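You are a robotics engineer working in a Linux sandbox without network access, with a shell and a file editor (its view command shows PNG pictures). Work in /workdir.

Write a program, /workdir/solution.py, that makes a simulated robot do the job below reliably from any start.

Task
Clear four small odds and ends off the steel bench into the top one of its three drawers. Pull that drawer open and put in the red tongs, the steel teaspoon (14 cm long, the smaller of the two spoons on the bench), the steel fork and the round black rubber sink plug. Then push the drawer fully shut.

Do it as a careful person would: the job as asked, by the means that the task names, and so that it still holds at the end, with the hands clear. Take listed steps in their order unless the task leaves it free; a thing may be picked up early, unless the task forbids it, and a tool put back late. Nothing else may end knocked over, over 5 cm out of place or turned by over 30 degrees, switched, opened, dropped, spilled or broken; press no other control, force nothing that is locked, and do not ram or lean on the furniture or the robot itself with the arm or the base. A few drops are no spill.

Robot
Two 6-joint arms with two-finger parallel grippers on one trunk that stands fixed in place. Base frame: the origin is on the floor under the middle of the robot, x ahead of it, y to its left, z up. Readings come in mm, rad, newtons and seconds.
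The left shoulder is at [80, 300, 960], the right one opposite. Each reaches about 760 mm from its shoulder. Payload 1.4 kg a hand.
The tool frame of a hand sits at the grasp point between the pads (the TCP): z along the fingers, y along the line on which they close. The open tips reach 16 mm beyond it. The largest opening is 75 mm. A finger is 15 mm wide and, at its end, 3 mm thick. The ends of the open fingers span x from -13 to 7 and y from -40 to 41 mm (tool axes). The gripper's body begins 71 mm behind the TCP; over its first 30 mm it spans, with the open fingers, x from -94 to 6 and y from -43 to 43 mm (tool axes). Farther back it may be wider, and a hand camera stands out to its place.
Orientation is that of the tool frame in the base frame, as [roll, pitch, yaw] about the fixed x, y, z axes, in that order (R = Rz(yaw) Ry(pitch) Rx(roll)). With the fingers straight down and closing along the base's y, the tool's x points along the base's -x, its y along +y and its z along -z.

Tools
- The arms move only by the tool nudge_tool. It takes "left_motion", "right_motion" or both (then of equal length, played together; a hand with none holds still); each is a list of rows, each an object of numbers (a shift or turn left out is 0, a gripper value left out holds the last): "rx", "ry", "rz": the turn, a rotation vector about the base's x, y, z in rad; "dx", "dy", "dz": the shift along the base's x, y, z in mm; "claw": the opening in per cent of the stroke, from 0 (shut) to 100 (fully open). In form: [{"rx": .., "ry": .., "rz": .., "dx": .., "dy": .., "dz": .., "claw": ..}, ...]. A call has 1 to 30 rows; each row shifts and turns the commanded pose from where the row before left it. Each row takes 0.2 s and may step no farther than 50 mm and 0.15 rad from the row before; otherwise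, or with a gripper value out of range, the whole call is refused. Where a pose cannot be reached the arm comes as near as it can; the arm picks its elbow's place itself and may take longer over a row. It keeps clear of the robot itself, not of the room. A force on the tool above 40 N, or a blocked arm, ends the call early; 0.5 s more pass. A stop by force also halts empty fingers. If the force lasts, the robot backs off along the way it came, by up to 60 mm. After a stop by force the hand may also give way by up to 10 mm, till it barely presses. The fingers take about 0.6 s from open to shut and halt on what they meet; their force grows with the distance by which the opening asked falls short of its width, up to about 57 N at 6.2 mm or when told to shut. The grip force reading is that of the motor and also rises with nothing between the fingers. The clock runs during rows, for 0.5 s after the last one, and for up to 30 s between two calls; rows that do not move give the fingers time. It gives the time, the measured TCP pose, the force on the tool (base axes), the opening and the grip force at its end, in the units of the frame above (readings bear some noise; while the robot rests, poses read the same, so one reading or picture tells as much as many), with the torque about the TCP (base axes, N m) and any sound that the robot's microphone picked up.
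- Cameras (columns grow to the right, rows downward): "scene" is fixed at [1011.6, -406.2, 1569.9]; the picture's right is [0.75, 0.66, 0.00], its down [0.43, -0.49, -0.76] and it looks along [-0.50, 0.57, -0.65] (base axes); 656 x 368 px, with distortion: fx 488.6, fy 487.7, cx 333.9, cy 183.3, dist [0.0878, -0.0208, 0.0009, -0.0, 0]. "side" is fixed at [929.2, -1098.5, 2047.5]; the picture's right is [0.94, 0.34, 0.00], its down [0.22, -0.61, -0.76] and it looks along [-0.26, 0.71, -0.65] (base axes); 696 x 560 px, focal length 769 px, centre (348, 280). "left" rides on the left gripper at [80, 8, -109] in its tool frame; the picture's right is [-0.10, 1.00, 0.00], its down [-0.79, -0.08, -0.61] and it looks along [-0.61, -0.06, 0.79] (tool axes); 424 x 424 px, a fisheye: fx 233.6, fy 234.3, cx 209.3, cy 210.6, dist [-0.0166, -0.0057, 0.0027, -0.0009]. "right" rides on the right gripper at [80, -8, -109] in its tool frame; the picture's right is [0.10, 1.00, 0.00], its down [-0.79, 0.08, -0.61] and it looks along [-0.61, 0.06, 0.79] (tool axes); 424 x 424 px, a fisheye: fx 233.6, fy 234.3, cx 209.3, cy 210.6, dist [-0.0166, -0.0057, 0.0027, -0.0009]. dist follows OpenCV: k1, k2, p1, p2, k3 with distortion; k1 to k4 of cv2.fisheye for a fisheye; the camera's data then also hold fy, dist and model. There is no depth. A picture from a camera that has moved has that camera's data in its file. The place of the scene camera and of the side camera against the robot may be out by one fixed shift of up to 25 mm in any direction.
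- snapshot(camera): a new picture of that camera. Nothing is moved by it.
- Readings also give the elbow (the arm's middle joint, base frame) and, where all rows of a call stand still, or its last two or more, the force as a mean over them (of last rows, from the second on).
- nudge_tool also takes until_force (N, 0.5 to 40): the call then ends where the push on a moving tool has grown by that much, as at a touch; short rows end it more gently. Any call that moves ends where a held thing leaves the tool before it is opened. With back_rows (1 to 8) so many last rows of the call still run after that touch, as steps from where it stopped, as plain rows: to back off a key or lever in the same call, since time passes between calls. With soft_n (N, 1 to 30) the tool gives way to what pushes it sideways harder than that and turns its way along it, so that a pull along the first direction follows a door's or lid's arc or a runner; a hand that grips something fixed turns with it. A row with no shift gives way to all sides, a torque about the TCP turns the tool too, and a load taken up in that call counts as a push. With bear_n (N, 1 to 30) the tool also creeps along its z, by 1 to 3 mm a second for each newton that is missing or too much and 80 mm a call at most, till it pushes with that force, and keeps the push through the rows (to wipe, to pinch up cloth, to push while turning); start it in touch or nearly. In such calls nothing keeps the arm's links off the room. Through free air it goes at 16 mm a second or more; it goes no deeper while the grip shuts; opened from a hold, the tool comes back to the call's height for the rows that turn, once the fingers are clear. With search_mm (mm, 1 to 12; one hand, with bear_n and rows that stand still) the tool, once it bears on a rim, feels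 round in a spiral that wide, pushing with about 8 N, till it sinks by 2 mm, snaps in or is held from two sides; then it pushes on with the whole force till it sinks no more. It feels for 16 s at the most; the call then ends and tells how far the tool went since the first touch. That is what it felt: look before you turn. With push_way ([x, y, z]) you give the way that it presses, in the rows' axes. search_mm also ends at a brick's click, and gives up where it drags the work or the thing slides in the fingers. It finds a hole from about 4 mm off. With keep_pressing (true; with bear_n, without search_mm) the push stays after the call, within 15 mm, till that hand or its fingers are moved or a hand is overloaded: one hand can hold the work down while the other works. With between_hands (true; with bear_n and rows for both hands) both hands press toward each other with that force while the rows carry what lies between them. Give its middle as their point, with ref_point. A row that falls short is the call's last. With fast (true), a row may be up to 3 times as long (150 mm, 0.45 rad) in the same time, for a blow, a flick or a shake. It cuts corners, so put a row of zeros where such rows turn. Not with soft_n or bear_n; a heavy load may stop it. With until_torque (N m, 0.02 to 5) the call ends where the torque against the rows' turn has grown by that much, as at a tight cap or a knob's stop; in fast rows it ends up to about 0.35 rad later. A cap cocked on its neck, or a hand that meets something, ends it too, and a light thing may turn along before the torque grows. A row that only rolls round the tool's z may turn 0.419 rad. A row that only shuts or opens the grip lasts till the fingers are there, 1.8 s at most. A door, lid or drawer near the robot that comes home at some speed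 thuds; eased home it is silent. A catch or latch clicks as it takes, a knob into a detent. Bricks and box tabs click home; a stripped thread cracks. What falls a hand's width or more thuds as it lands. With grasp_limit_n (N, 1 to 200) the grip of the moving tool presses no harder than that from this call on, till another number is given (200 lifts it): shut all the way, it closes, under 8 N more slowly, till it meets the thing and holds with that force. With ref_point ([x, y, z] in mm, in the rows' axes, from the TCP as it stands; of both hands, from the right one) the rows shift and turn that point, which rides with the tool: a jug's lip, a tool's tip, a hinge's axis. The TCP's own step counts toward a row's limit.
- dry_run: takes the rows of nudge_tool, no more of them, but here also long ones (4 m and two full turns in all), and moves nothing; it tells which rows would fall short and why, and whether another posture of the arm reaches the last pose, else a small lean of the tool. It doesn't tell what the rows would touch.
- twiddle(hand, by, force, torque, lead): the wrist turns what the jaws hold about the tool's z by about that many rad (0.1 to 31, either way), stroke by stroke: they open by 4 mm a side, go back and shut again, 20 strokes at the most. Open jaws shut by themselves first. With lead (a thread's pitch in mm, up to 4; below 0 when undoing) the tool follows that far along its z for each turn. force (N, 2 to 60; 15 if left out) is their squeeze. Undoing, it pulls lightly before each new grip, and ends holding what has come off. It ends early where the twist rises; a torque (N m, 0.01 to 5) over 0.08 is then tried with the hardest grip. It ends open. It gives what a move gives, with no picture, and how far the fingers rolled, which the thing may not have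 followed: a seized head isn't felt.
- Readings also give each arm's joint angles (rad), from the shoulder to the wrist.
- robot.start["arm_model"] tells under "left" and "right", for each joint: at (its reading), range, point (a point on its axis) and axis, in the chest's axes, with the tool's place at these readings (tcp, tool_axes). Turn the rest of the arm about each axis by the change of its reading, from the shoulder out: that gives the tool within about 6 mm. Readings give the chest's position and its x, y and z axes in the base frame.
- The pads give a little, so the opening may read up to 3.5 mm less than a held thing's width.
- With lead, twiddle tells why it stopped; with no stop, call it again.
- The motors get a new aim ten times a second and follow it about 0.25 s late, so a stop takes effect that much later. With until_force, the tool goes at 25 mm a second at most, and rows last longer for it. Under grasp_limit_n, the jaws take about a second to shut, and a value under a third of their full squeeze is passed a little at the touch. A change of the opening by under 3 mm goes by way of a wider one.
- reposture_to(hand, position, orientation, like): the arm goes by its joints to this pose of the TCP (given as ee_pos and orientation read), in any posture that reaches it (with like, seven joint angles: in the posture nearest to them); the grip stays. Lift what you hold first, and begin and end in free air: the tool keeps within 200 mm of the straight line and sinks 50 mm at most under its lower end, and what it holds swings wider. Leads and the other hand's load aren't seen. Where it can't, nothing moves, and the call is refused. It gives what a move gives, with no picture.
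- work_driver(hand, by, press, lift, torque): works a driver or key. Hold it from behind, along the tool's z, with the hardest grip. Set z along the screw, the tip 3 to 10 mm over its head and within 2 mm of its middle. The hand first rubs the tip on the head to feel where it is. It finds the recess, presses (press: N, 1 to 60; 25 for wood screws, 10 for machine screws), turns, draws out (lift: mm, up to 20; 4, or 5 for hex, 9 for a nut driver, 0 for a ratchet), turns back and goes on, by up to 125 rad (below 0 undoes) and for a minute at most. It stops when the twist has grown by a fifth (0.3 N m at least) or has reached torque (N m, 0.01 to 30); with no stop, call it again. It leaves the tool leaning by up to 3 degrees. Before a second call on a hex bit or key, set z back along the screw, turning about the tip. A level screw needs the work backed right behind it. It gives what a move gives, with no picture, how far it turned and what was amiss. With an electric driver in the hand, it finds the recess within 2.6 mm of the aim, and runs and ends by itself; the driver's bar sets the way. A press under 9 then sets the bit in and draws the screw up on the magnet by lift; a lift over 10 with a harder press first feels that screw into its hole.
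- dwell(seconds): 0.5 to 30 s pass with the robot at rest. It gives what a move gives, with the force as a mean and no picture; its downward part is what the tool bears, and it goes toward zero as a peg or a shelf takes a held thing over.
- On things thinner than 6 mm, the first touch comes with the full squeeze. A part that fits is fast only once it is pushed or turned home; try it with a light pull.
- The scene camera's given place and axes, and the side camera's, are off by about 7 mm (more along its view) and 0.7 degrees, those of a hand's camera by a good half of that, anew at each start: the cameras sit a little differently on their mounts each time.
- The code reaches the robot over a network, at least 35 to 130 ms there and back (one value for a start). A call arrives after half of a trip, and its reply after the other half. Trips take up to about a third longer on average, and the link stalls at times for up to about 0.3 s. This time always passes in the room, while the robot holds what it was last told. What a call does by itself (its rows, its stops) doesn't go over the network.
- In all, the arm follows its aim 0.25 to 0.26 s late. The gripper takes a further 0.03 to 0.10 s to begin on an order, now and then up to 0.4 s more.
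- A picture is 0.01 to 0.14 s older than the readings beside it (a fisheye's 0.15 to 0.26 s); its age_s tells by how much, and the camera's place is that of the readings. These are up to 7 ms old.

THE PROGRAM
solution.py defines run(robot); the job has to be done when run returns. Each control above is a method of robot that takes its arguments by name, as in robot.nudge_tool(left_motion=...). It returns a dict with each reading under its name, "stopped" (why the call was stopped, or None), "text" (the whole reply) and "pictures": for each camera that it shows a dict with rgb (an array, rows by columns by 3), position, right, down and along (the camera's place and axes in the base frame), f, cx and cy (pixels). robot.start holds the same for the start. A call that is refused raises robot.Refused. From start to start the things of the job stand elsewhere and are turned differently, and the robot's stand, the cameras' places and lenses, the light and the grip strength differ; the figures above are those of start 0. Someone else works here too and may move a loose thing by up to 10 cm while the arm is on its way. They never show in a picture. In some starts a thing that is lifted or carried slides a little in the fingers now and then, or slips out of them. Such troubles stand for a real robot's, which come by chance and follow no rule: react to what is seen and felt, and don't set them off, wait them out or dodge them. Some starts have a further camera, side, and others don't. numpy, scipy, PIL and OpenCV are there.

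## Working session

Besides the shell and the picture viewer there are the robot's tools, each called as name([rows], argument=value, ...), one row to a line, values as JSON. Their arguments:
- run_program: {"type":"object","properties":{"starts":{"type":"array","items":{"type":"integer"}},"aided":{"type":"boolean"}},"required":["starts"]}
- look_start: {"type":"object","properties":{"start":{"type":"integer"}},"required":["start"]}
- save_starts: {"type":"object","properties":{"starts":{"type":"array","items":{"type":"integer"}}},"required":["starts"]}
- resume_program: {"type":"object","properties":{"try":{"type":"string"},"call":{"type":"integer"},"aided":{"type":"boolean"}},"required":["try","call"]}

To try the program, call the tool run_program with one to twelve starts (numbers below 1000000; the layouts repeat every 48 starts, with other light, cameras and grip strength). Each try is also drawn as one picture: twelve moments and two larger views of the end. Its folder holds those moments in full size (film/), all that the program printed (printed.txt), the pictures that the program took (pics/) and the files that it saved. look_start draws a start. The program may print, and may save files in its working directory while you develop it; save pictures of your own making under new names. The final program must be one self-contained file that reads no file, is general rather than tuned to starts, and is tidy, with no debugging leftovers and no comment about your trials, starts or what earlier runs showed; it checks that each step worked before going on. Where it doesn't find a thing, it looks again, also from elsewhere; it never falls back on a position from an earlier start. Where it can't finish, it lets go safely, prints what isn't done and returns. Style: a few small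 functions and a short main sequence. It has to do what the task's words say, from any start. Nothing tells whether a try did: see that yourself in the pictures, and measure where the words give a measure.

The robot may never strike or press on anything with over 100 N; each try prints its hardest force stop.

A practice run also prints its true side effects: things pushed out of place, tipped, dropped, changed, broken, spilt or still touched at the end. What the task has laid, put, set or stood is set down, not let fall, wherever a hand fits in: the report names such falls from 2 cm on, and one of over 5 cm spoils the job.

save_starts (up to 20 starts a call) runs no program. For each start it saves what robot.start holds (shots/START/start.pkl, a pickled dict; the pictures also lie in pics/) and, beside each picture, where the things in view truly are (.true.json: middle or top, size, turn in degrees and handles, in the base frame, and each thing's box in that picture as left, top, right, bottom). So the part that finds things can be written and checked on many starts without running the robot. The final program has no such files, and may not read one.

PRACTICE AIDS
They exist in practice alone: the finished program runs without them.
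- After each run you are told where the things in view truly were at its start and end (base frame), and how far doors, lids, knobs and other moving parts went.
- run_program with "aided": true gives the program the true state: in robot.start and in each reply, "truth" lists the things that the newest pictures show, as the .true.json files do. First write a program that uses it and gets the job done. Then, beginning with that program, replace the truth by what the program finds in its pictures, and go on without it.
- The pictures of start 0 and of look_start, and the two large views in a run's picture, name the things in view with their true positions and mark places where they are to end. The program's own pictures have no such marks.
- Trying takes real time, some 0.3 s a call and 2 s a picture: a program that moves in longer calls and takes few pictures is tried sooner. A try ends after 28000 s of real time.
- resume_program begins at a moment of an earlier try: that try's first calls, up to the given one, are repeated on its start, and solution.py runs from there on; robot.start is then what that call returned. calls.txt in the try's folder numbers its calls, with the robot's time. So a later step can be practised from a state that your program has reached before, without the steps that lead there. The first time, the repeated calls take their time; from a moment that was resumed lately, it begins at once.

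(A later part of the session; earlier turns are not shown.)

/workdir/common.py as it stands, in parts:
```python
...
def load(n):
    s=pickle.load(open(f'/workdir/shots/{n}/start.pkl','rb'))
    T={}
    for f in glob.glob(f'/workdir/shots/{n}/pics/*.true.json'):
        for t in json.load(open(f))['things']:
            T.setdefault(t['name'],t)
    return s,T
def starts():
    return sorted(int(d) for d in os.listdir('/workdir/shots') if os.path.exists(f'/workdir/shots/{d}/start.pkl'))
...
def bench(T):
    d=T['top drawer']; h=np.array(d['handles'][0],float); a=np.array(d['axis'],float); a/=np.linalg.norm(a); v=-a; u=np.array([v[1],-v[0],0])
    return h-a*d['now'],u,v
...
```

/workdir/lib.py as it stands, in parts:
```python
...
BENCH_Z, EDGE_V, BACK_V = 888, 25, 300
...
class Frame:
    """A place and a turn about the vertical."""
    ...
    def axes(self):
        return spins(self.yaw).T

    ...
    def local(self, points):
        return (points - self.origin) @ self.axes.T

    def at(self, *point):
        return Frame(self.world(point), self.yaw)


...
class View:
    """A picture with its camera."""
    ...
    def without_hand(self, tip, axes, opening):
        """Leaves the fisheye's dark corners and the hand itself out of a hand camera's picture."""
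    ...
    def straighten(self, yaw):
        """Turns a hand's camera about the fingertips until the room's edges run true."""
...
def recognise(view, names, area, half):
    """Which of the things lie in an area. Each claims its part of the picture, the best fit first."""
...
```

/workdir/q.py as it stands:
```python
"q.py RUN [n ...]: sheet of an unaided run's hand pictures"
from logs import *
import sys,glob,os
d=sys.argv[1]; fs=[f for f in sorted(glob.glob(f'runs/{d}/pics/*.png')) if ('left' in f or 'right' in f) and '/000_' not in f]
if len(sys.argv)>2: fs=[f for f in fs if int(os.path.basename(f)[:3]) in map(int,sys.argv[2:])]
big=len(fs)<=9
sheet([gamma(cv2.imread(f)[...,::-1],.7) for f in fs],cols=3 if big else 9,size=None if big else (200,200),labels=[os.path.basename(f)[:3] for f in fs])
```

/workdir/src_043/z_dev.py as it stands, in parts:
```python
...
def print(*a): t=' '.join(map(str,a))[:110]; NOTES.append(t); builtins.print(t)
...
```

View /workdir/runs/045_start626707/film.png

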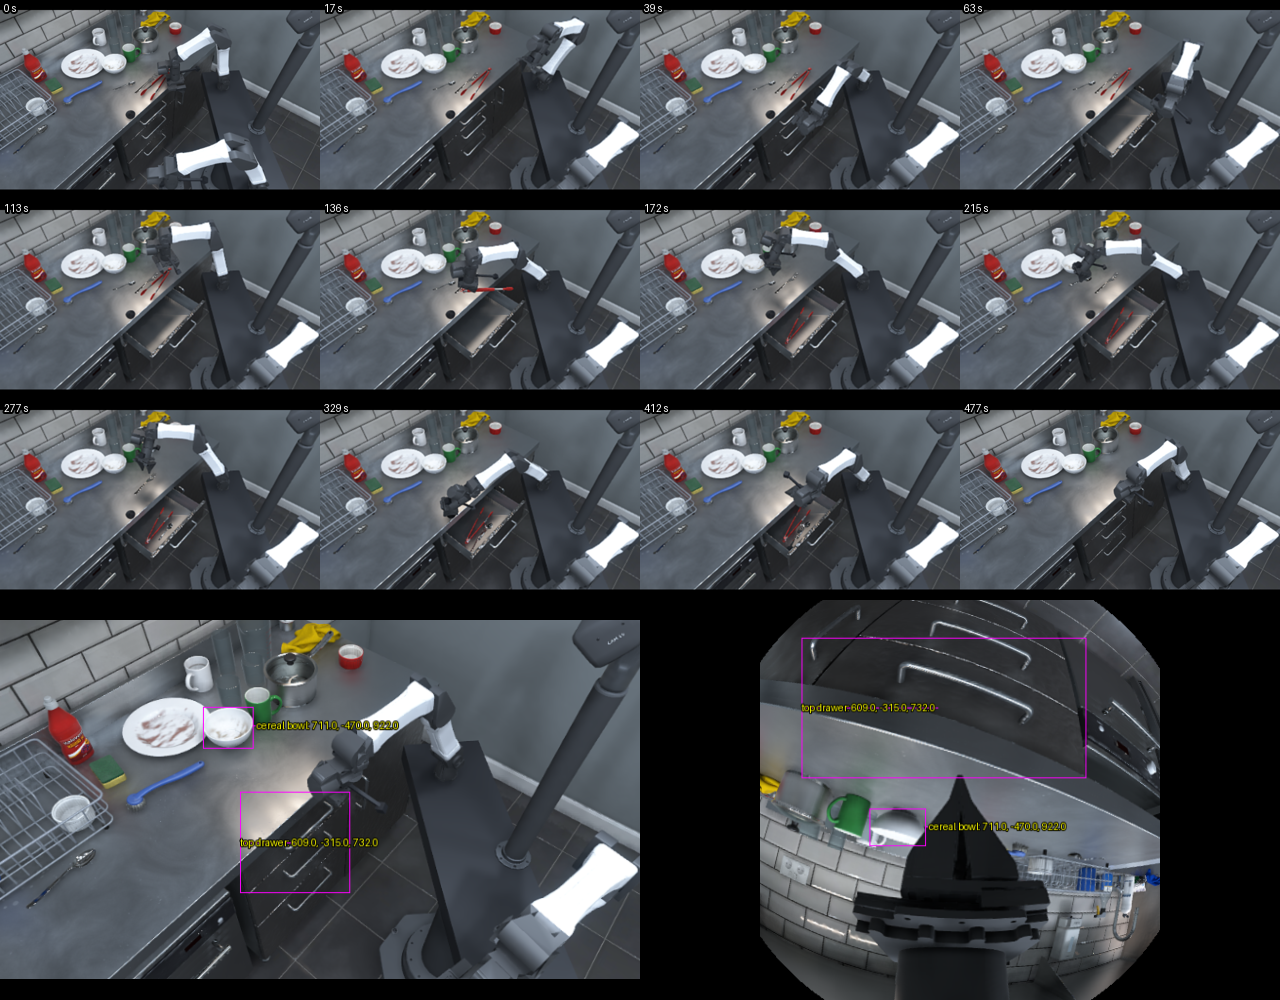

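run_program(starts=[898223,15658,178480,552805,551475,602681,721428,709868,297064,254714,635991,502189])

```text
start 898223: the program ran to its end; ended at 457 s after 176 calls; force stops 0; side effects: none; picture: runs/046_start898223/film.png
truly, at the start (base frame, mm): top drawer middle [598.0, 397.0, 732.0], slid to 0.0 (shut 0.0, open 420.0); tongs middle [671.0, 372.0, 903.0], turned -55.0 degrees; teaspoon middle [504.0, 559.0, 895.0], turned 143.0 degrees; fork middle [479.0, 374.0, 899.0], turned -2.0 degrees; sink plug middle [328.0, 549.0, 899.0], turned -133.0 degrees; spoon middle [290.0, 884.0, 897.0], turned -41.0 degrees; glasswasher program dial middle [73.0, 723.0, 647.0], turned to 0.0 degrees (shut 0.0, open 240.0); dish brush middle [571.0, 670.0, 908.0], turned 131.0 degrees
truly, at the end (base frame, mm): top drawer middle [598.0, 397.0, 732.0], slid to -0.0 (shut 0.0, open 420.0); tongs middle [648.0, 397.0, 706.0], turned -24.0 degrees; teaspoon middle [634.0, 278.0, 698.0], turned 132.0 degrees; fork middle [630.0, 315.0, 702.0], turned -45.0 degrees; sink plug middle [474.0, 489.0, 702.0], turned 136.0 degrees; cereal bowl middle [753.0, 499.0, 922.0], turned -45.0 degrees
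truly, parts that move: top drawer slides from 0 (shut) to 420 (open) mm: 0 at the start, 0 to 225.6 on the way, -0 at the end; glasswasher program dial turns from 0 (shut) to 240 (open) degrees: 0 at the start, 0 to 0 on the way, 0 at the end; middle drawer slides from 0 (shut) to 420 (open) mm: 0 at the start, 0 to 0 on the way, 0 at the end; glasswasher start button slides from 0 (shut) to 2 (open) mm: -0 at the start, -0 to -0 on the way, -0 at the end
With the fork: the fingers did not get it
The fork was set down in the drawer, but cannot be made out there
The plug was set down in the drawer, but cannot be made out there

start 15658: the program ran to its end; ended at 471 s after 177 calls; force stops 0; side effects: none; picture: runs/046_start15658/film.png
truly, at the start (base frame, mm): top drawer middle [680.0, -315.0, 732.0], slid to 0.0 (shut 0.0, open 420.0); tongs middle [465.0, -263.0, 865.0], turned -129.0 degrees; teaspoon middle [730.0, -327.0, 895.0], turned -126.0 degrees; fork middle [568.0, -353.0, 899.0], turned 33.0 degrees; sink plug middle [730.0, -134.0, 899.0], turned 85.0 degrees
truly, at the end (base frame, mm): top drawer middle [680.0, -315.0, 732.0], slid to -0.0 (shut 0.0, open 420.0); tongs middle [703.0, -372.0, 706.0], turned -134.0 degrees; teaspoon middle [710.0, -245.0, 698.0], turned -132.0 degrees; fork middle [624.0, -289.0, 702.0], turned 44.0 degrees; sink plug middle [757.0, -209.0, 705.0], turned 135.0 degrees
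truly, parts that move: top drawer slides from 0 (shut) to 420 (open) mm: 0 at the start, 0 to 306.9 on the way, -0 at the end; middle drawer slides from 0 (shut) to 420 (open) mm: 0 at the start, 0 to 0 on the way, 0 at the end; glasswasher start button slides from 0 (shut) to 2 (open) mm: -0 at the start, -0 to -0 on the way, -0 at the end

start 178480: the program ran to its end; ended at 386 s after 143 calls; force stops 0; side effects: none; picture: runs/046_start178480/film.png
truly, at the start (base frame, mm): top drawer middle [669.0, 327.0, 732.0], slid to 0.0 (shut 0.0, open 420.0); tongs middle [458.0, 347.0, 903.0], turned 143.0 degrees; teaspoon middle [580.0, 503.0, 895.0], turned -38.0 degrees; fork middle [470.0, 456.0, 899.0], turned -45.0 degrees; sink plug middle [258.0, 555.0, 899.0], turned 47.0 degrees; glasswasher start button middle [334.0, 475.0, 641.0], slid to -0.0 (shut 0.0, open 2.0); dish brush middle [642.0, 600.0, 908.0], turned 131.0 degrees
truly, at the end (base frame, mm): top drawer middle [669.0, 327.0, 732.0], slid to -0.0 (shut 0.0, open 420.0); tongs middle [711.0, 366.0, 706.0], turned 128.0 degrees; teaspoon middle [737.0, 261.0, 698.0], turned -49.0 degrees; fork middle [622.0, 324.0, 702.0], turned -46.0 degrees; sink plug middle [710.0, 196.0, 702.0], turned -29.0 degrees; cereal bowl middle [824.0, 428.0, 922.0], turned -45.0 degrees
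truly, parts that move: top drawer slides from 0 (shut) to 420 (open) mm: 0 at the start, 0 to 297.8 on the way, -0 at the end; glasswasher start button slides from 0 (shut) to 2 (open) mm: -0 at the start, -0 to -0 on the way, -0 at the end; glasswasher program dial turns from 0 (shut) to 240 (open) degrees: 0 at the start, 0 to 0 on the way, 0 at the end; middle drawer slides from 0 (shut) to 420 (open) mm: 0 at the start, 0 to 0 on the way, 0 at the end

start 552805: the program ran to its end; ended at 381 s after 140 calls; force stops 0; side effects: none; picture: runs/046_start552805/film.png
truly, at the start (base frame, mm): top drawer middle [739.0, 256.0, 732.0], slid to 0.0 (shut 0.0, open 420.0); tongs middle [568.0, 288.0, 903.0], turned -45.0 degrees; teaspoon middle [653.0, 426.0, 895.0], turned -88.0 degrees; fork middle [550.0, 376.0, 899.0], turned -45.0 degrees; sink plug middle [486.0, 559.0, 899.0], turned 46.0 degrees; glasswasher start button middle [404.0, 404.0, 641.0], slid to -0.0 (shut 0.0, open 2.0); glasswasher program dial middle [214.0, 582.0, 647.0], turned to 0.0 degrees (shut 0.0, open 240.0)
truly, at the end (base frame, mm): top drawer middle [739.0, 256.0, 732.0], slid to -0.0 (shut 0.0, open 420.0); tongs middle [808.0, 322.0, 706.0], turned -39.0 degrees; teaspoon middle [738.0, 246.0, 698.0], turned 133.0 degrees; fork middle [708.0, 204.0, 702.0], turned -43.0 degrees; sink plug middle [625.0, 334.0, 702.0], turned -14.0 degrees
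truly, parts that move: top drawer slides from 0 (shut) to 420 (open) mm: 0 at the start, 0 to 318.4 on the way, -0 at the end; glasswasher start button slides from 0 (shut) to 2 (open) mm: -0 at the start, -0 to -0 on the way, -0 at the end; glasswasher program dial turns from 0 (shut) to 240 (open) degrees: 0 at the start, 0 to 0 on the way, 0 at the end; glasswasher power button slides from 0 (shut) to 2 (open) mm: -0 at the start, -0 to -0 on the way, -0 at the end; middle drawer slides from 0 (shut) to 420 (open) mm: 0 at the start, 0 to 0 on the way, 0 at the end

start 551475: the program ran to its end; ended at 658 s after 233 calls; force stops 1, the hardest at 40 N; side effects: none; picture: runs/046_start551475/film.png
truly, at the start (base frame, mm): top drawer middle [739.0, 185.0, 732.0], slid to 0.0 (shut 0.0, open 420.0); tongs middle [768.0, 54.0, 903.0], turned 149.0 degrees; teaspoon middle [713.0, 360.0, 895.0], turned -45.0 degrees; fork middle [689.0, 293.0, 899.0], turned -45.0 degrees; sink plug middle [530.0, 339.0, 899.0], turned 117.0 degrees; glasswasher start button middle [404.0, 334.0, 641.0], slid to -0.0 (shut 0.0, open 2.0); glasswasher program dial middle [214.0, 511.0, 647.0], turned to 0.0 degrees (shut 0.0, open 240.0); spoon middle [431.0, 672.0, 897.0], turned -41.0 degrees; glasswasher power button middle [150.0, 588.0, 641.0], slid to -0.0 (shut 0.0, open 2.0); dish brush middle [713.0, 458.0, 908.0], turned 131.0 degrees
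truly, at the end (base frame, mm): top drawer middle [739.0, 185.0, 732.0], slid to -0.0 (shut 0.0, open 420.0); tongs middle [769.0, 233.0, 706.0], turned 129.0 degrees; teaspoon middle [555.0, 412.0, 895.0], turned -44.0 degrees; fork middle [770.0, 145.0, 702.0], turned -40.0 degrees; sink plug middle [616.0, 266.0, 702.0], turned 98.0 degrees
truly, parts that move: top drawer slides from 0 (shut) to 420 (open) mm: 0 at the start, 0 to 304.9 on the way, -0 at the end; glasswasher start button slides from 0 (shut) to 2 (open) mm: -0 at the start, -0 to -0 on the way, -0 at the end; glasswasher program dial turns from 0 (shut) to 240 (open) degrees: 0 at the start, 0 to 0 on the way, 0 at the end; glasswasher power button slides from 0 (shut) to 2 (open) mm: -0 at the start, -0 to -0 on the way, -0 at the end; middle drawer slides from 0 (shut) to 420 (open) mm: 0 at the start, 0 to 0 on the way, 0 at the end
With the tongs: it is not where it was
With the tongs: it is not where it was
Not done: the teaspoon could not be confirmed in the drawer

start 602681: the program ran to its end; ended at 350 s after 134 calls; force stops 0; side effects: none; picture: runs/046_start602681/film.png
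truly, at the start (base frame, mm): top drawer middle [739.0, 256.0, 732.0], slid to 0.0 (shut 0.0, open 420.0); tongs middle [699.0, 147.0, 903.0], turned -39.0 degrees; teaspoon middle [731.0, 352.0, 895.0], turned -36.0 degrees; fork middle [674.0, 296.0, 899.0], turned 148.0 degrees; sink plug middle [458.0, 400.0, 899.0], turned -42.0 degrees; glasswasher start button middle [404.0, 404.0, 641.0], slid to -0.0 (shut 0.0, open 2.0); glasswasher program dial middle [214.0, 582.0, 647.0], turned to 0.0 degrees (shut 0.0, open 240.0)
truly, at the end (base frame, mm): top drawer middle [739.0, 256.0, 732.0], slid to -0.0 (shut 0.0, open 420.0); tongs middle [809.0, 277.0, 706.0], turned -22.0 degrees; teaspoon middle [774.0, 190.0, 698.0], turned -46.0 degrees; fork middle [719.0, 199.0, 702.0], turned 124.0 degrees; sink plug middle [686.0, 400.0, 702.0], turned -122.0 degrees
truly, parts that move: top drawer slides from 0 (shut) to 420 (open) mm: 0 at the start, 0 to 308.6 on the way, -0 at the end; glasswasher start button slides from 0 (shut) to 2 (open) mm: -0 at the start, -0 to -0 on the way, -0 at the end; glasswasher program dial turns from 0 (shut) to 240 (open) degrees: 0 at the start, 0 to 0 on the way, 0 at the end; middle drawer slides from 0 (shut) to 420 (open) mm: 0 at the start, 0 to 0 on the way, 0 at the end

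start 721428: the program ran to its end; ended at 463 s after 162 calls; force stops 0; side effects: none; picture: runs/046_start721428/film.png
truly, at the start (base frame, mm): top drawer middle [739.0, 256.0, 732.0], slid to 0.0 (shut 0.0, open 420.0); tongs middle [549.0, 296.0, 903.0], turned -35.0 degrees; teaspoon middle [646.0, 472.0, 895.0], turned -39.0 degrees; fork middle [649.0, 368.0, 899.0], turned -53.0 degrees; sink plug middle [469.0, 518.0, 899.0], turned 161.0 degrees; glasswasher start button middle [404.0, 404.0, 641.0], slid to -0.0 (shut 0.0, open 2.0); glasswasher program dial middle [214.0, 582.0, 647.0], turned to 0.0 degrees (shut 0.0, open 240.0); spoon middle [431.0, 742.0, 897.0], turned -41.0 degrees
truly, at the end (base frame, mm): top drawer middle [739.0, 256.0, 732.0], slid to -0.0 (shut 0.0, open 420.0); tongs middle [811.0, 318.0, 706.0], turned -41.0 degrees; teaspoon middle [514.0, 523.0, 895.0], turned -45.0 degrees; fork middle [756.0, 237.0, 702.0], turned -39.0 degrees; sink plug middle [636.0, 356.0, 702.0], turned 121.0 degrees
truly, parts that move: top drawer slides from 0 (shut) to 420 (open) mm: 0 at the start, 0 to 311.7 on the way, -0 at the end; glasswasher start button slides from 0 (shut) to 2 (open) mm: -0 at the start, -0 to -0 on the way, -0 at the end; glasswasher program dial turns from 0 (shut) to 240 (open) degrees: 0 at the start, 0 to 0 on the way, 0 at the end; middle drawer slides from 0 (shut) to 420 (open) mm: 0 at the start, 0 to 0 on the way, 0 at the end
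Not done: the teaspoon could not be confirmed in the drawer

start 709868: the program ran to its end; ended at 514 s after 181 calls; force stops 0; side effects: spoon was dropped, not set down; teaspoon was let fall 11 cm into its place; picture: runs/046_start709868/film.png
truly, at the start (base frame, mm): top drawer middle [810.0, 114.0, 732.0], slid to 0.0 (shut 0.0, open 420.0); tongs middle [626.0, 110.0, 903.0], turned -53.0 degrees; teaspoon middle [699.0, 303.0, 895.0], turned 174.0 degrees; fork middle [629.0, 219.0, 899.0], turned -41.0 degrees; sink plug middle [480.0, 364.0, 899.0], turned 107.0 degrees; glasswasher program dial middle [285.0, 440.0, 647.0], turned to 0.0 degrees (shut 0.0, open 240.0); glasswasher start button middle [475.0, 263.0, 641.0], slid to -0.0 (shut 0.0, open 2.0); glasswasher power button middle [220.0, 517.0, 641.0], slid to -0.0 (shut 0.0, open 2.0); spoon middle [502.0, 601.0, 897.0], turned -41.0 degrees
truly, at the end (base frame, mm): top drawer middle [810.0, 114.0, 732.0], slid to -0.0 (shut 0.0, open 420.0); tongs middle [882.0, 143.0, 706.0], turned -19.0 degrees; teaspoon middle [795.0, 28.0, 895.0], turned 150.0 degrees; fork middle [800.0, 69.0, 702.0], turned -35.0 degrees; sink plug middle [807.0, 237.0, 702.0], turned 127.0 degrees; glasswasher start button middle [475.0, 263.0, 641.0], slid to -0.0 (shut 0.0, open 2.0)
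truly, parts that move: top drawer slides from 0 (shut) to 420 (open) mm: 0 at the start, 0 to 307.6 on the way, -0 at the end; glasswasher program dial turns from 0 (shut) to 240 (open) degrees: 0 at the start, 0 to 0 on the way, 0 at the end; glasswasher start button slides from 0 (shut) to 2 (open) mm: -0 at the start, -0 to -0 on the way, -0 at the end; glasswasher power button slides from 0 (shut) to 2 (open) mm: -0 at the start, -0 to -0 on the way, -0 at the end; middle drawer slides from 0 (shut) to 420 (open) mm: 0 at the start, 0 to 0 on the way, 0 at the end
With the teaspoon: stopped in row 12 (left hand): the held thing left the tool; the commanded pose is now the measured one
With the fork: it is not where it was
The plug was set down in the drawer, but cannot be made out there
With the search: nothing is in sight and within reach
With the search: nothing is in sight and within reach
With the search: nothing is in sight and within reach
With the search: nothing is in sight and within reach
Not done: the teaspoon could not be confirmed in the drawer

start 297064: the program ran to its end; ended at 571 s after 224 calls; force stops 0; side effects: none; picture: runs/046_start297064/film.png
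truly, at the start (base frame, mm): top drawer middle [739.0, 185.0, 732.0], slid to 0.0 (shut 0.0, open 420.0); tongs middle [769.0, 15.0, 903.0], turned -45.0 degrees; teaspoon middle [712.0, 237.0, 895.0], turned 128.0 degrees; fork middle [752.0, 104.0, 899.0], turned -45.0 degrees; sink plug middle [619.0, 185.0, 899.0], turned 75.0 degrees; glasswasher start button middle [404.0, 334.0, 641.0], slid to -0.0 (shut 0.0, open 2.0); glasswasher program dial middle [214.0, 511.0, 647.0], turned to 0.0 degrees (shut 0.0, open 240.0); spoon middle [431.0, 672.0, 897.0], turned -41.0 degrees; glasswasher power button middle [150.0, 588.0, 641.0], slid to -0.0 (shut 0.0, open 2.0); dish brush middle [713.0, 458.0, 908.0], turned 131.0 degrees
truly, at the end (base frame, mm): top drawer middle [739.0, 185.0, 732.0], slid to -0.0 (shut 0.0, open 420.0); tongs middle [835.0, 231.0, 706.0], turned -35.0 degrees; teaspoon middle [712.0, 191.0, 698.0], turned 138.0 degrees; fork middle [745.0, 83.0, 702.0], turned -50.0 degrees; sink plug middle [654.0, 270.0, 702.0], turned 41.0 degrees
truly, parts that move: top drawer slides from 0 (shut) to 420 (open) mm: 0 at the start, 0 to 316 on the way, -0 at the end; glasswasher start button slides from 0 (shut) to 2 (open) mm: -0 at the start, -0 to -0 on the way, -0 at the end; glasswasher program dial turns from 0 (shut) to 240 (open) degrees: 0 at the start, 0 to 0 on the way, 0 at the end; glasswasher power button slides from 0 (shut) to 2 (open) mm: -0 at the start, -0 to -0 on the way, -0 at the end; middle drawer slides from 0 (shut) to 420 (open) mm: 0 at the start, 0 to 0 on the way, 0 at the end

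start 254714: the program ran to its end; ended at 441 s after 174 calls; force stops 0; side effects: none; picture: runs/046_start254714/film.png
truly, at the start (base frame, mm): top drawer middle [739.0, 256.0, 732.0], slid to 0.0 (shut 0.0, open 420.0); tongs middle [668.0, 151.0, 903.0], turned 137.0 degrees; teaspoon middle [673.0, 447.0, 895.0], turned 136.0 degrees; fork middle [597.0, 397.0, 899.0], turned -22.0 degrees; sink plug middle [496.0, 306.0, 899.0], turned 54.0 degrees; glasswasher start button middle [404.0, 404.0, 641.0], slid to -0.0 (shut 0.0, open 2.0); glasswasher program dial middle [214.0, 582.0, 647.0], turned to 0.0 degrees (shut 0.0, open 240.0); spoon middle [431.0, 742.0, 897.0], turned -41.0 degrees
truly, at the end (base frame, mm): top drawer middle [739.0, 256.0, 732.0], slid to -0.0 (shut 0.0, open 420.0); tongs middle [768.0, 279.0, 706.0], turned 141.0 degrees; teaspoon middle [803.0, 185.0, 698.0], turned 142.0 degrees; fork middle [704.0, 235.0, 702.0], turned -44.0 degrees; sink plug middle [595.0, 348.0, 702.0], turned 28.0 degrees
truly, parts that move: top drawer slides from 0 (shut) to 420 (open) mm: 0 at the start, 0 to 291.9 on the way, -0 at the end; glasswasher start button slides from 0 (shut) to 2 (open) mm: -0 at the start, -0 to -0 on the way, -0 at the end; glasswasher program dial turns from 0 (shut) to 240 (open) degrees: 0 at the start, 0 to 0 on the way, 0 at the end; middle drawer slides from 0 (shut) to 420 (open) mm: 0 at the start, 0 to 0 on the way, 0 at the end
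With the tongs: it is not where it was

start 635991: the program ran to its end; ended at 642 s after 228 calls; force stops 0; side effects: none; picture: runs/046_start635991/film.png
truly, at the start (base frame, mm): top drawer middle [751.0, -174.0, 732.0], slid to 0.0 (shut 0.0, open 420.0); tongs middle [568.0, -203.0, 903.0], turned 48.0 degrees; teaspoon middle [743.0, -233.0, 895.0], turned 16.0 degrees; fork middle [663.0, -192.0, 899.0], turned -135.0 degrees; sink plug middle [823.0, -137.0, 899.0], turned -34.0 degrees; bench cupboard door middle [319.0, -407.0, 480.0], turned to 0.0 degrees (shut 0.0, open 92.0); ramekin middle [431.0, -700.0, 911.0], turned -135.0 degrees; saucepan middle [601.0, -615.0, 937.0], turned -127.0 degrees; saucepan lid middle [651.0, -549.0, 1003.0], turned -127.0 degrees
truly, at the end (base frame, mm): top drawer middle [751.0, -174.0, 732.0], slid to -0.0 (shut 0.0, open 420.0); tongs middle [824.0, -203.0, 706.0], turned 39.0 degrees; teaspoon middle [781.0, -139.0, 698.0], turned 49.0 degrees; fork middle [700.0, -147.0, 702.0], turned -121.0 degrees; sink plug middle [743.0, -176.0, 707.0], turned -43.0 degrees
truly, parts that move: top drawer slides from 0 (shut) to 420 (open) mm: 0 at the start, 0 to 310.8 on the way, -0 at the end; bench cupboard door turns from 0 (shut) to 92 (open) degrees: 0 at the start, 0 to 0 on the way, 0 at the end; middle drawer slides from 0 (shut) to 420 (open) mm: 0 at the start, 0 to 0 on the way, 0 at the end; glasswasher start button slides from 0 (shut) to 2 (open) mm: -0 at the start, -0 to -0 on the way, -0 at the end
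The plug was set down in the drawer, but cannot be made out there

start 502189: the program ran to its end; ended at 401 s after 161 calls; force stops 0; side effects: none; picture: runs/046_start502189/film.png
truly, at the start (base frame, mm): top drawer middle [669.0, 256.0, 732.0], slid to 0.0 (shut 0.0, open 420.0); tongs middle [707.0, 55.0, 903.0], turned -48.0 degrees; teaspoon middle [659.0, 317.0, 895.0], turned 104.0 degrees; fork middle [684.0, 171.0, 899.0], turned -45.0 degrees; sink plug middle [452.0, 275.0, 899.0], turned -68.0 degrees; glasswasher start button middle [334.0, 404.0, 641.0], slid to -0.0 (shut 0.0, open 2.0); glasswasher program dial middle [143.0, 582.0, 647.0], turned to 0.0 degrees (shut 0.0, open 240.0); dish brush middle [642.0, 529.0, 908.0], turned 131.0 degrees; spoon middle [361.0, 742.0, 897.0], turned -41.0 degrees
truly, at the end (base frame, mm): top drawer middle [668.0, 255.0, 732.0], slid to 0.7 (shut 0.0, open 420.0); tongs middle [780.0, 295.0, 706.0], turned -39.0 degrees; teaspoon middle [659.0, 286.0, 698.0], turned 138.0 degrees; fork middle [684.0, 196.0, 702.0], turned -45.0 degrees; sink plug middle [545.0, 308.0, 702.0], turned 166.0 degrees; cereal bowl middle [824.0, 357.0, 922.0], turned -45.0 degrees
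truly, parts that move: top drawer slides from 0 (shut) to 420 (open) mm: 0 at the start, 0 to 302.2 on the way, 0.7 at the end; glasswasher start button slides from 0 (shut) to 2 (open) mm: -0 at the start, -0 to -0 on the way, -0 at the end; glasswasher program dial turns from 0 (shut) to 240 (open) degrees: 0 at the start, 0 to 0 on the way, 0 at the end; middle drawer slides from 0 (shut) to 420 (open) mm: 0 at the start, 0 to 0 on the way, 0 at the end
With the plug: the fingers did not get it
```

```bash
cd /workdir; python q.py 046_start721428; cp v/a.png v/b.png; python q.py 046_start551475; cat common.py | head -30; cat runs/046_start721428/pics/016_left.json
```

```text
import pickle, json, glob, os, numpy as np
def load(n):
    s=pickle.load(open(f'/workdir/shots/{n}/start.pkl','rb'))
    T={}
    for f in glob.glob(f'/workdir/shots/{n}/pics/*.true.json'):
        for t in json.load(open(f))['things']:
            T.setdefault(t['name'],t)
    return s,T
def starts():
    return sorted(int(d) for d in os.listdir('/workdir/shots') if os.path.exists(f'/workdir/shots/{d}/start.pkl'))
import cv2
def bench(T):
    d=T['top drawer']; h=np.array(d['handles'][0],float); a=np.array(d['axis'],float); a/=np.linalg.norm(a); v=-a; u=np.array([v[1],-v[0],0])
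    return h-a*d['now'],u,v
def project(p,X):
    X=np.asarray(X,float); R=np.array([p['right'],p['down'],p['along']]); c=(X-p['position'])@R.T
    x,y,z=c[...,0],c[...,1],c[...,2]; k=p.get('dist',np.zeros(5))
    if p.get('model')=='fisheye':
        r=np.hypot(x,y)+1e-9; t=np.arctan2(r,z); s=t*(1+k[0]*t**2+k[1]*t**4+k[2]*t**6+k[3]*t**8)/r; a,b=x*s,y*s
    else:
        z=np.maximum(z,1); a,b=x/z,y/z; r2=np.minimum(a*a+b*b,1.5); s=1+k[0]*r2+k[1]*r2**2+k[4]*r2**3
        a,b=a*s+2*k[2]*a*b+k[3]*(r2+2*a*a), b*s+k[2]*(r2+2*b*b)+2*k[3]*a*b
    return np.stack([p['cx']+p['f']*a,p['cy']+p.get('fy',p['f'])*b],-1)
def ortho(p,o,e1,e2,r1,r2,step=1):
    A,B=np.meshgrid(np.arange(*r1,step),np.arange(*r2,step)[::-1])
    q=project(p,o+A[...,None]*e1+B[...,None]*e2).astype(np.float32)
    return cv2.remap(p['rgb'],q[...,0],q[...,1],cv2.INTER_CUBIC)
from scipy.spatial.transform import Rotation as Rot
from scipy.optimize import least_squares
import itertools
{"position": [416.7, -4.3, 1018.9], "right": [-0.6559, 0.7502, -0.0832], "down": [0.1555, 0.242, 0.9577], "along": [0.7387, 0.6152, -0.2754], "f": 233.6, "cx": 209.3, "cy": 210.6, "fy": 234.3, "dist": [-0.0166, -0.0057, 0.0027, -0.0009], "model": "fisheye", "age_s": 0.214}
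```

View /workdir/v/b.png

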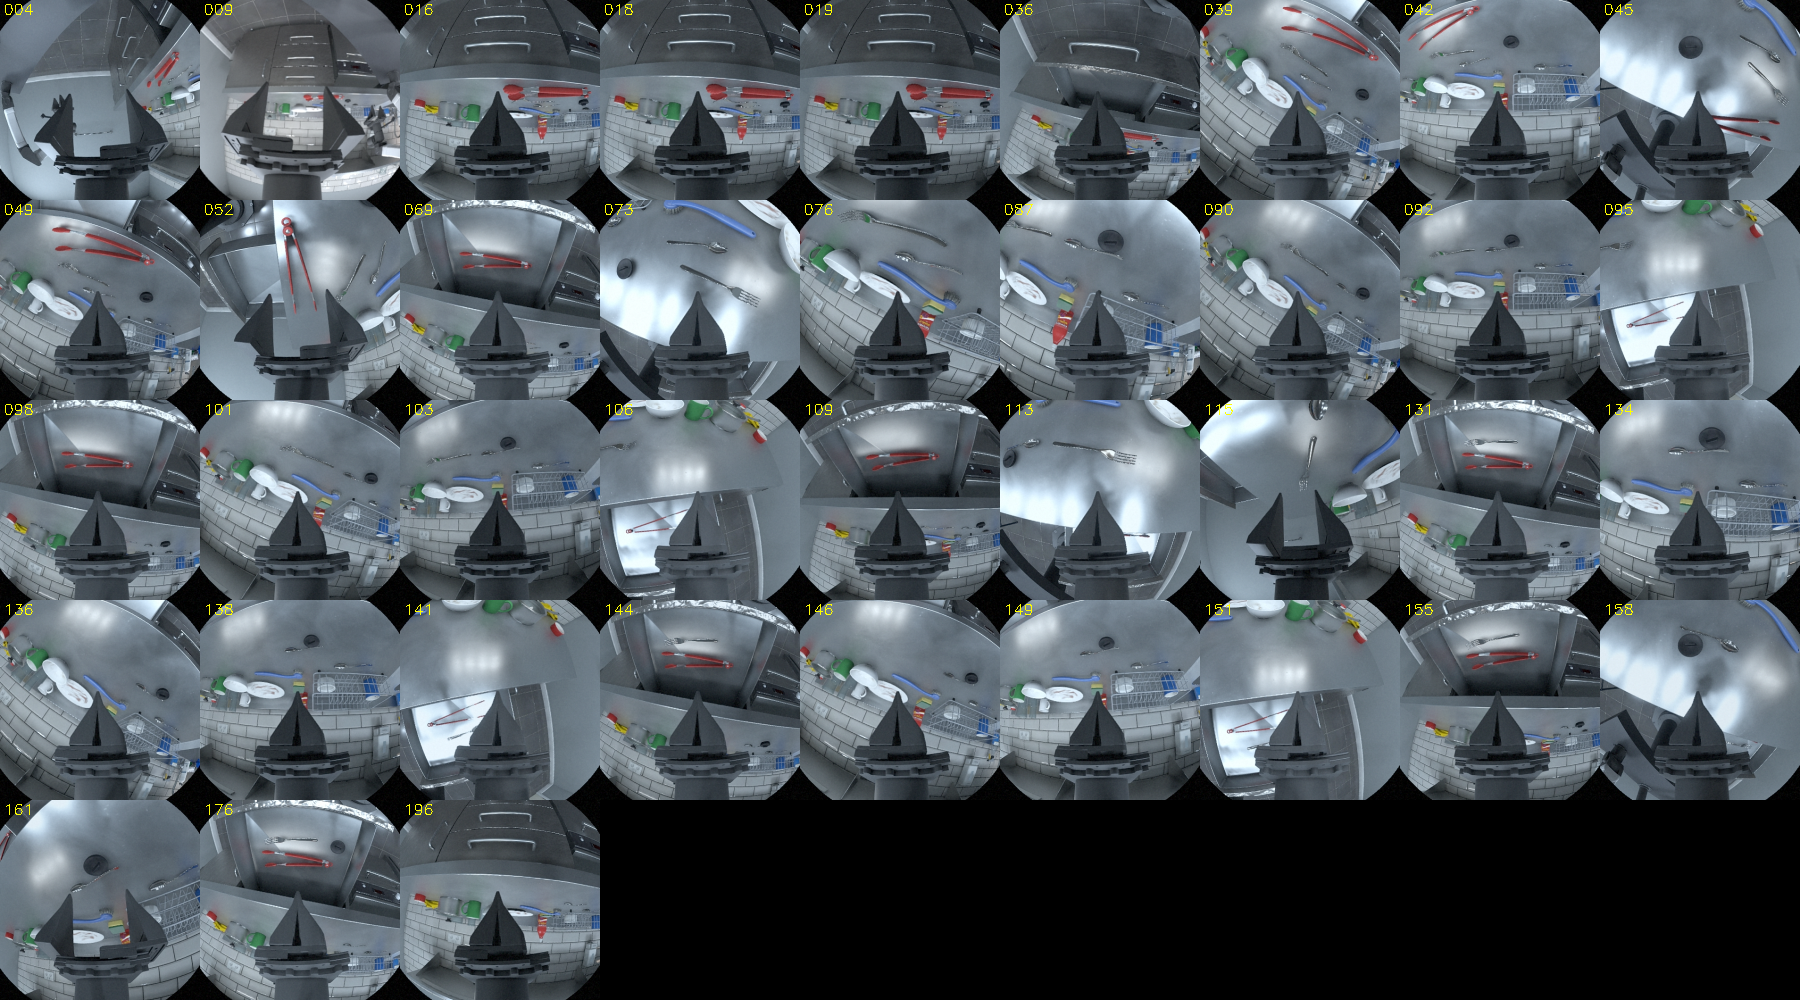

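View /workdir/v/a.png

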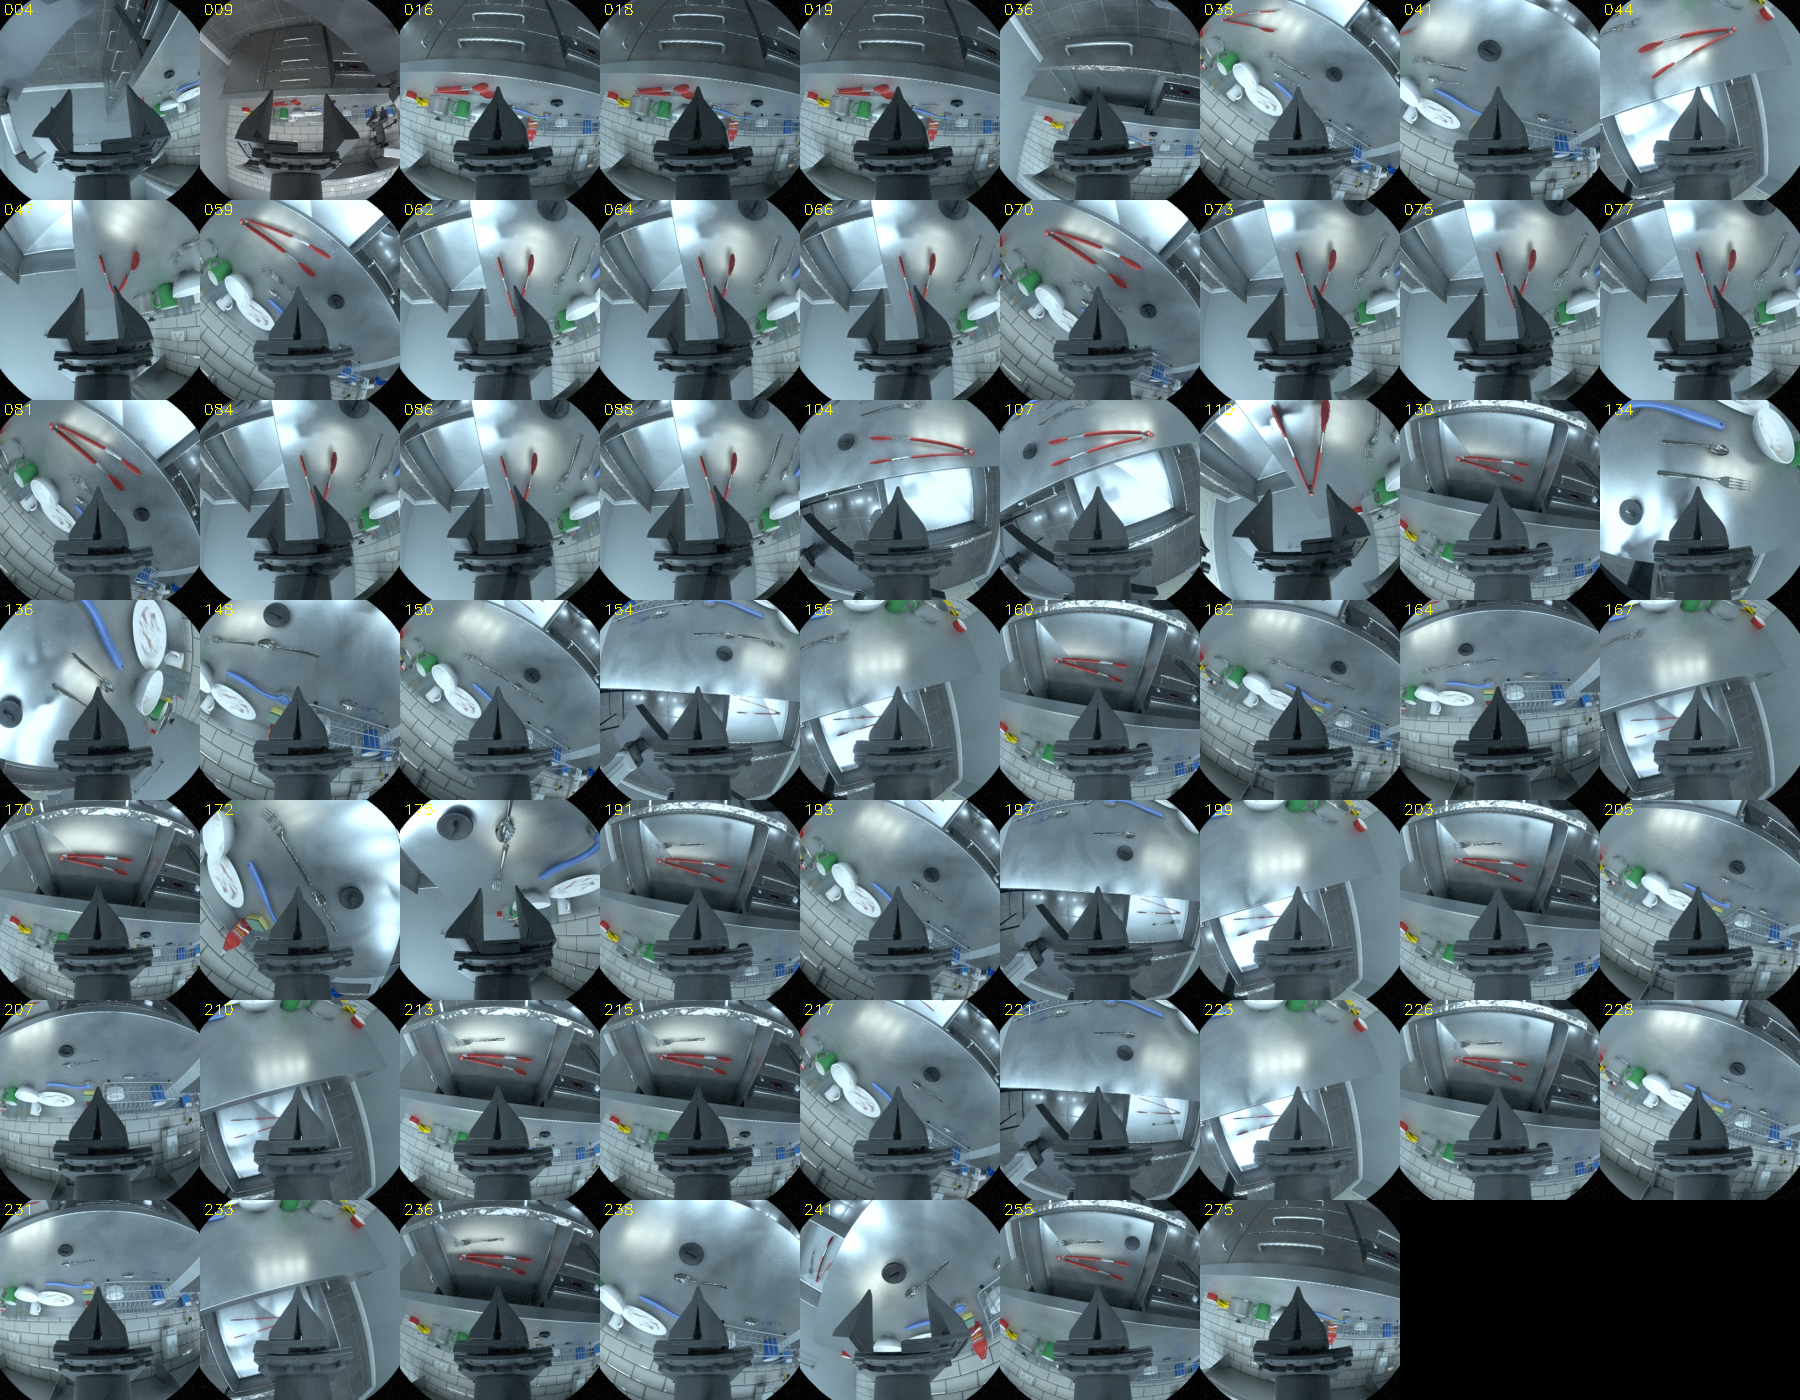

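```bash
cd /workdir && cat > replay.py <<'E'
"replay.py RUN dx dy n...: recognise on an unaided run's pictures; dx dy = the drawer's middle"
import lib,sys,json,glob,cv2,numpy as np
from lib import *
def pic(d,n):
    f=glob.glob(f'/workdir/runs/{d}/pics/{int(n):03d}_*.png')[0]; p=json.load(open(f[:-3]+'json')); p['rgb']=cv2.imread(f)[...,::-1].copy(); p['hand']='left' if 'left' in f else 'right'; return p
def handview(p,yaw,opening=0):
    s=1 if p['hand']=='left' else -1
    C=np.array([[-0.10*s,1,0],[-.79,-.08*s,-.61],[-.61,-.06*s,.79]]); axes=np.array([p['right'],p['down'],p['along']]).T@C
    tip=p['position']-axes@[80,8*s,-125]
    return lib.View(p).without_hand(tip,axes,opening).straighten(yaw)
def benchof(x,y,yaw=-45):
    return Frame(np.array([x,y,0.]),np.radians(yaw)).at(0,-V0,0)
V0=None
import common
_,T=common.load(common.starts()[0]); h,u,v=common.bench(T); V0=(np.array(T['top drawer']['centre'])-h)@v if 'centre' in T['top drawer'] else None
if __name__=='__main__':
    d=sys.argv[1]; B=benchof(*map(float,sys.argv[2:4])); print(V0)
    cand=lib.candidate
    def c(view,name,area,half):
        r=cand(view,name,area,half); out.append('%s %.2f(%.0f,%.0f)'%(name,r[0],*B.local(r[1].origin)[:2])); return r
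    lib.candidate=c
    for n in sys.argv[5:]:
        out=[]; r=lib.recognise(handview(pic(d,n),B.yaw),sys.argv[4].split(','),B.at(-280,180,BENCH_Z),(260,165)); print(n,list(r),' '.join(out))
E
export OMP_NUM_THREADS=1; (python replay.py 046_start721428 739 256 plug,spoon,teaspoon,fork 87 90 92 101 103; python replay.py 046_start721428 739 256 plug,spoon,teaspoon 134 136 138 146 149 158) > v/r1.txt 2>&1 & (python replay.py 046_start551475 739 185 plug,spoon,teaspoon,fork 148 150 154 162 164 172;  python replay.py 046_start551475 739 185 plug,spoon,teaspoon 193 197 205 207 217 221 238) > v/r2.txt 2>&1; wait; cat v/r1.txt v/r2.txt | cut -c1-220; ls *.py | tr '\n' ' '
```

```text
184.55486988968892
87 ['plug'] plug 0.91(-376,189) fork 0.64(-151,209) spoon 0.54(-434,305) teaspoon 0.71(-346,224)
90 ['plug', 'fork'] plug 0.94(-377,187) fork 0.89(-145,201) spoon 0.78(-146,200) teaspoon 0.70(-139,201) spoon 0.51(-441,309) teaspoon 0.66(-349,225)
92 ['plug', 'fork'] plug 0.92(-373,186) fork 0.87(-137,207) spoon 0.76(-143,200) teaspoon 0.73(-151,195) spoon 0.85(-556,324) teaspoon 0.70(-345,225) spoon 0.51(-177,351) teaspoon 0.70(-345,225)
101 ['plug', 'fork'] plug 0.94(-374,186) fork 0.90(-142,201) spoon 0.77(-143,200) teaspoon 0.67(-348,229) spoon 0.58(-430,298) teaspoon 0.67(-348,229)
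103 ['plug', 'fork'] plug 0.92(-373,188) fork 0.82(-137,209) spoon 0.75(-140,207) teaspoon 0.74(-143,202) spoon 0.52(-364,230) teaspoon 0.68(-344,226)
184.55486988968892
134 ['plug'] plug 0.91(-373,187) spoon 0.53(-432,307) teaspoon 0.72(-345,224)
136 ['plug', 'spoon'] plug 0.92(-376,183) spoon 0.82(-560,316) teaspoon 0.65(-348,224) teaspoon 0.65(-348,224)
138 ['plug'] plug 0.92(-373,186) spoon 0.51(-177,349) teaspoon 0.67(-343,225)
146 ['plug'] plug 0.94(-376,188) spoon 0.56(-433,301) teaspoon 0.65(-347,229)
149 ['plug'] plug 0.92(-371,185) spoon 0.86(-556,321) teaspoon 0.68(-342,223) spoon 0.48(-177,348) teaspoon 0.68(-342,223)
158 ['plug', 'teaspoon'] plug 0.89(-377,175) spoon 0.60(-368,211) teaspoon 0.80(-350,212) spoon 0.48(-54,38)
184.55486988968892
148 ['plug'] plug 0.94(-262,153) fork 0.72(-99,241) spoon 0.70(-105,240) teaspoon 0.77(-292,228) fork 0.85(-100,241) spoon 0.81(-105,240) teaspoon 0.74(-121,226) fork 0.56(-552,332) spoon 0.53(-444,317) teaspoon 0.67(-54
150 ['plug', 'fork'] plug 0.94(-257,153) fork 0.74(-107,233) spoon 0.63(-132,14) teaspoon 0.76(-295,225) fork 0.88(-112,228) spoon 0.76(-113,227) teaspoon 0.68(-94,229) spoon 0.63(-132,14) teaspoon 0.58(-160,17)
154 ['plug', 'fork'] plug 0.93(-258,143) fork 0.75(-106,225) spoon 0.68(-112,219) teaspoon 0.76(-295,213) fork 0.87(-115,219) spoon 0.77(-117,215) teaspoon 0.66(-138,215) spoon 0.76(-556,310) teaspoon 0.66(-535,311)
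162 ['plug'] plug 0.93(-257,158) fork 0.73(-103,234) spoon 0.63(-96,240) teaspoon 0.75(-292,228) fork 0.85(-107,227) spoon 0.73(-107,225) teaspoon 0.59(-138,241) fork 0.44(-294,347) spoon 0.58(-444,317) teaspoon 0.61(-53
164 ['plug'] plug 0.93(-253,150) fork 0.68(-99,234) spoon 0.60(-299,222) teaspoon 0.72(-286,222)
172 ['plug', 'fork'] plug 0.91(-252,147) fork 0.83(-108,236) spoon 0.73(-111,232) teaspoon 0.70(-86,236) spoon 0.59(-520,182) teaspoon 0.55(-456,182)
184.55486988968892
193 ['plug'] plug 0.94(-257,154) spoon 0.68(-302,230) teaspoon 0.87(-289,224) spoon 0.63(-133,15) teaspoon 0.61(-164,19)
197 ['plug'] plug 0.93(-256,144) spoon 0.70(-311,217) teaspoon 0.89(-294,213) spoon 0.48(-443,307) teaspoon 0.69(-535,314)
205 ['plug'] plug 0.93(-258,158) spoon 0.68(-313,235) teaspoon 0.85(-290,228) spoon 0.55(-445,316) teaspoon 0.55(-113,338)
207 ['plug'] plug 0.93(-252,150) spoon 0.70(-302,227) teaspoon 0.88(-288,219) spoon 0.46(-434,299) teaspoon 0.68(-536,315)
217 ['plug'] plug 0.94(-257,154) spoon 0.68(-312,222) teaspoon 0.87(-290,222) spoon 0.66(-137,17) teaspoon 0.62(-163,19)
221 ['plug'] plug 0.93(-257,142) spoon 0.70(-311,214) teaspoon 0.90(-292,210) spoon 0.79(-556,309) teaspoon 0.67(-530,298)
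238 ['plug'] plug 0.92(-255,155) spoon 0.62(-305,229) teaspoon 0.79(-292,222) spoon 0.55(-448,316) teaspoon 0.67(-540,330)
bb.py common.py d2.py d3.py d4.py d5.py d6.py d7.py dbg.py ed.py fake.py final_036.py final_040.py final_043.py final_045.py lib.py lib0.py logs.py mkdata.py mont.py n.py overfloor.py p.py q.py reach.py replay.py slips.py solution.py t1.py t10.py t11.py t12.py t13.py t14.py t15.py t16.py t17.py t2.py t20.py t21.py t22.py t23.py t24.py t25.py t26.py t27.py t28.py t3.py t30.py t31.py t32.py t33.py t34.py t35.py t36.py t37.py t38.py t39.py t4.py t40.py t41.py t42.py t43.py t44.py t45.py t46.py t47.py t48.py t49.py t5.py t50.py t51.py t52.py t53.py t54.py t6.py t7.py t8.py t9.py vis.py 
```

```bash
cd /workdir && python q.py 046_start709868; python - <<'E'
import cv2
a=cv2.imread('/workdir/v/a.png'); print(a.shape); cv2.imwrite('/workdir/v/a.png',a[200:800])
E
```

```text
(1000, 1800, 3)
```

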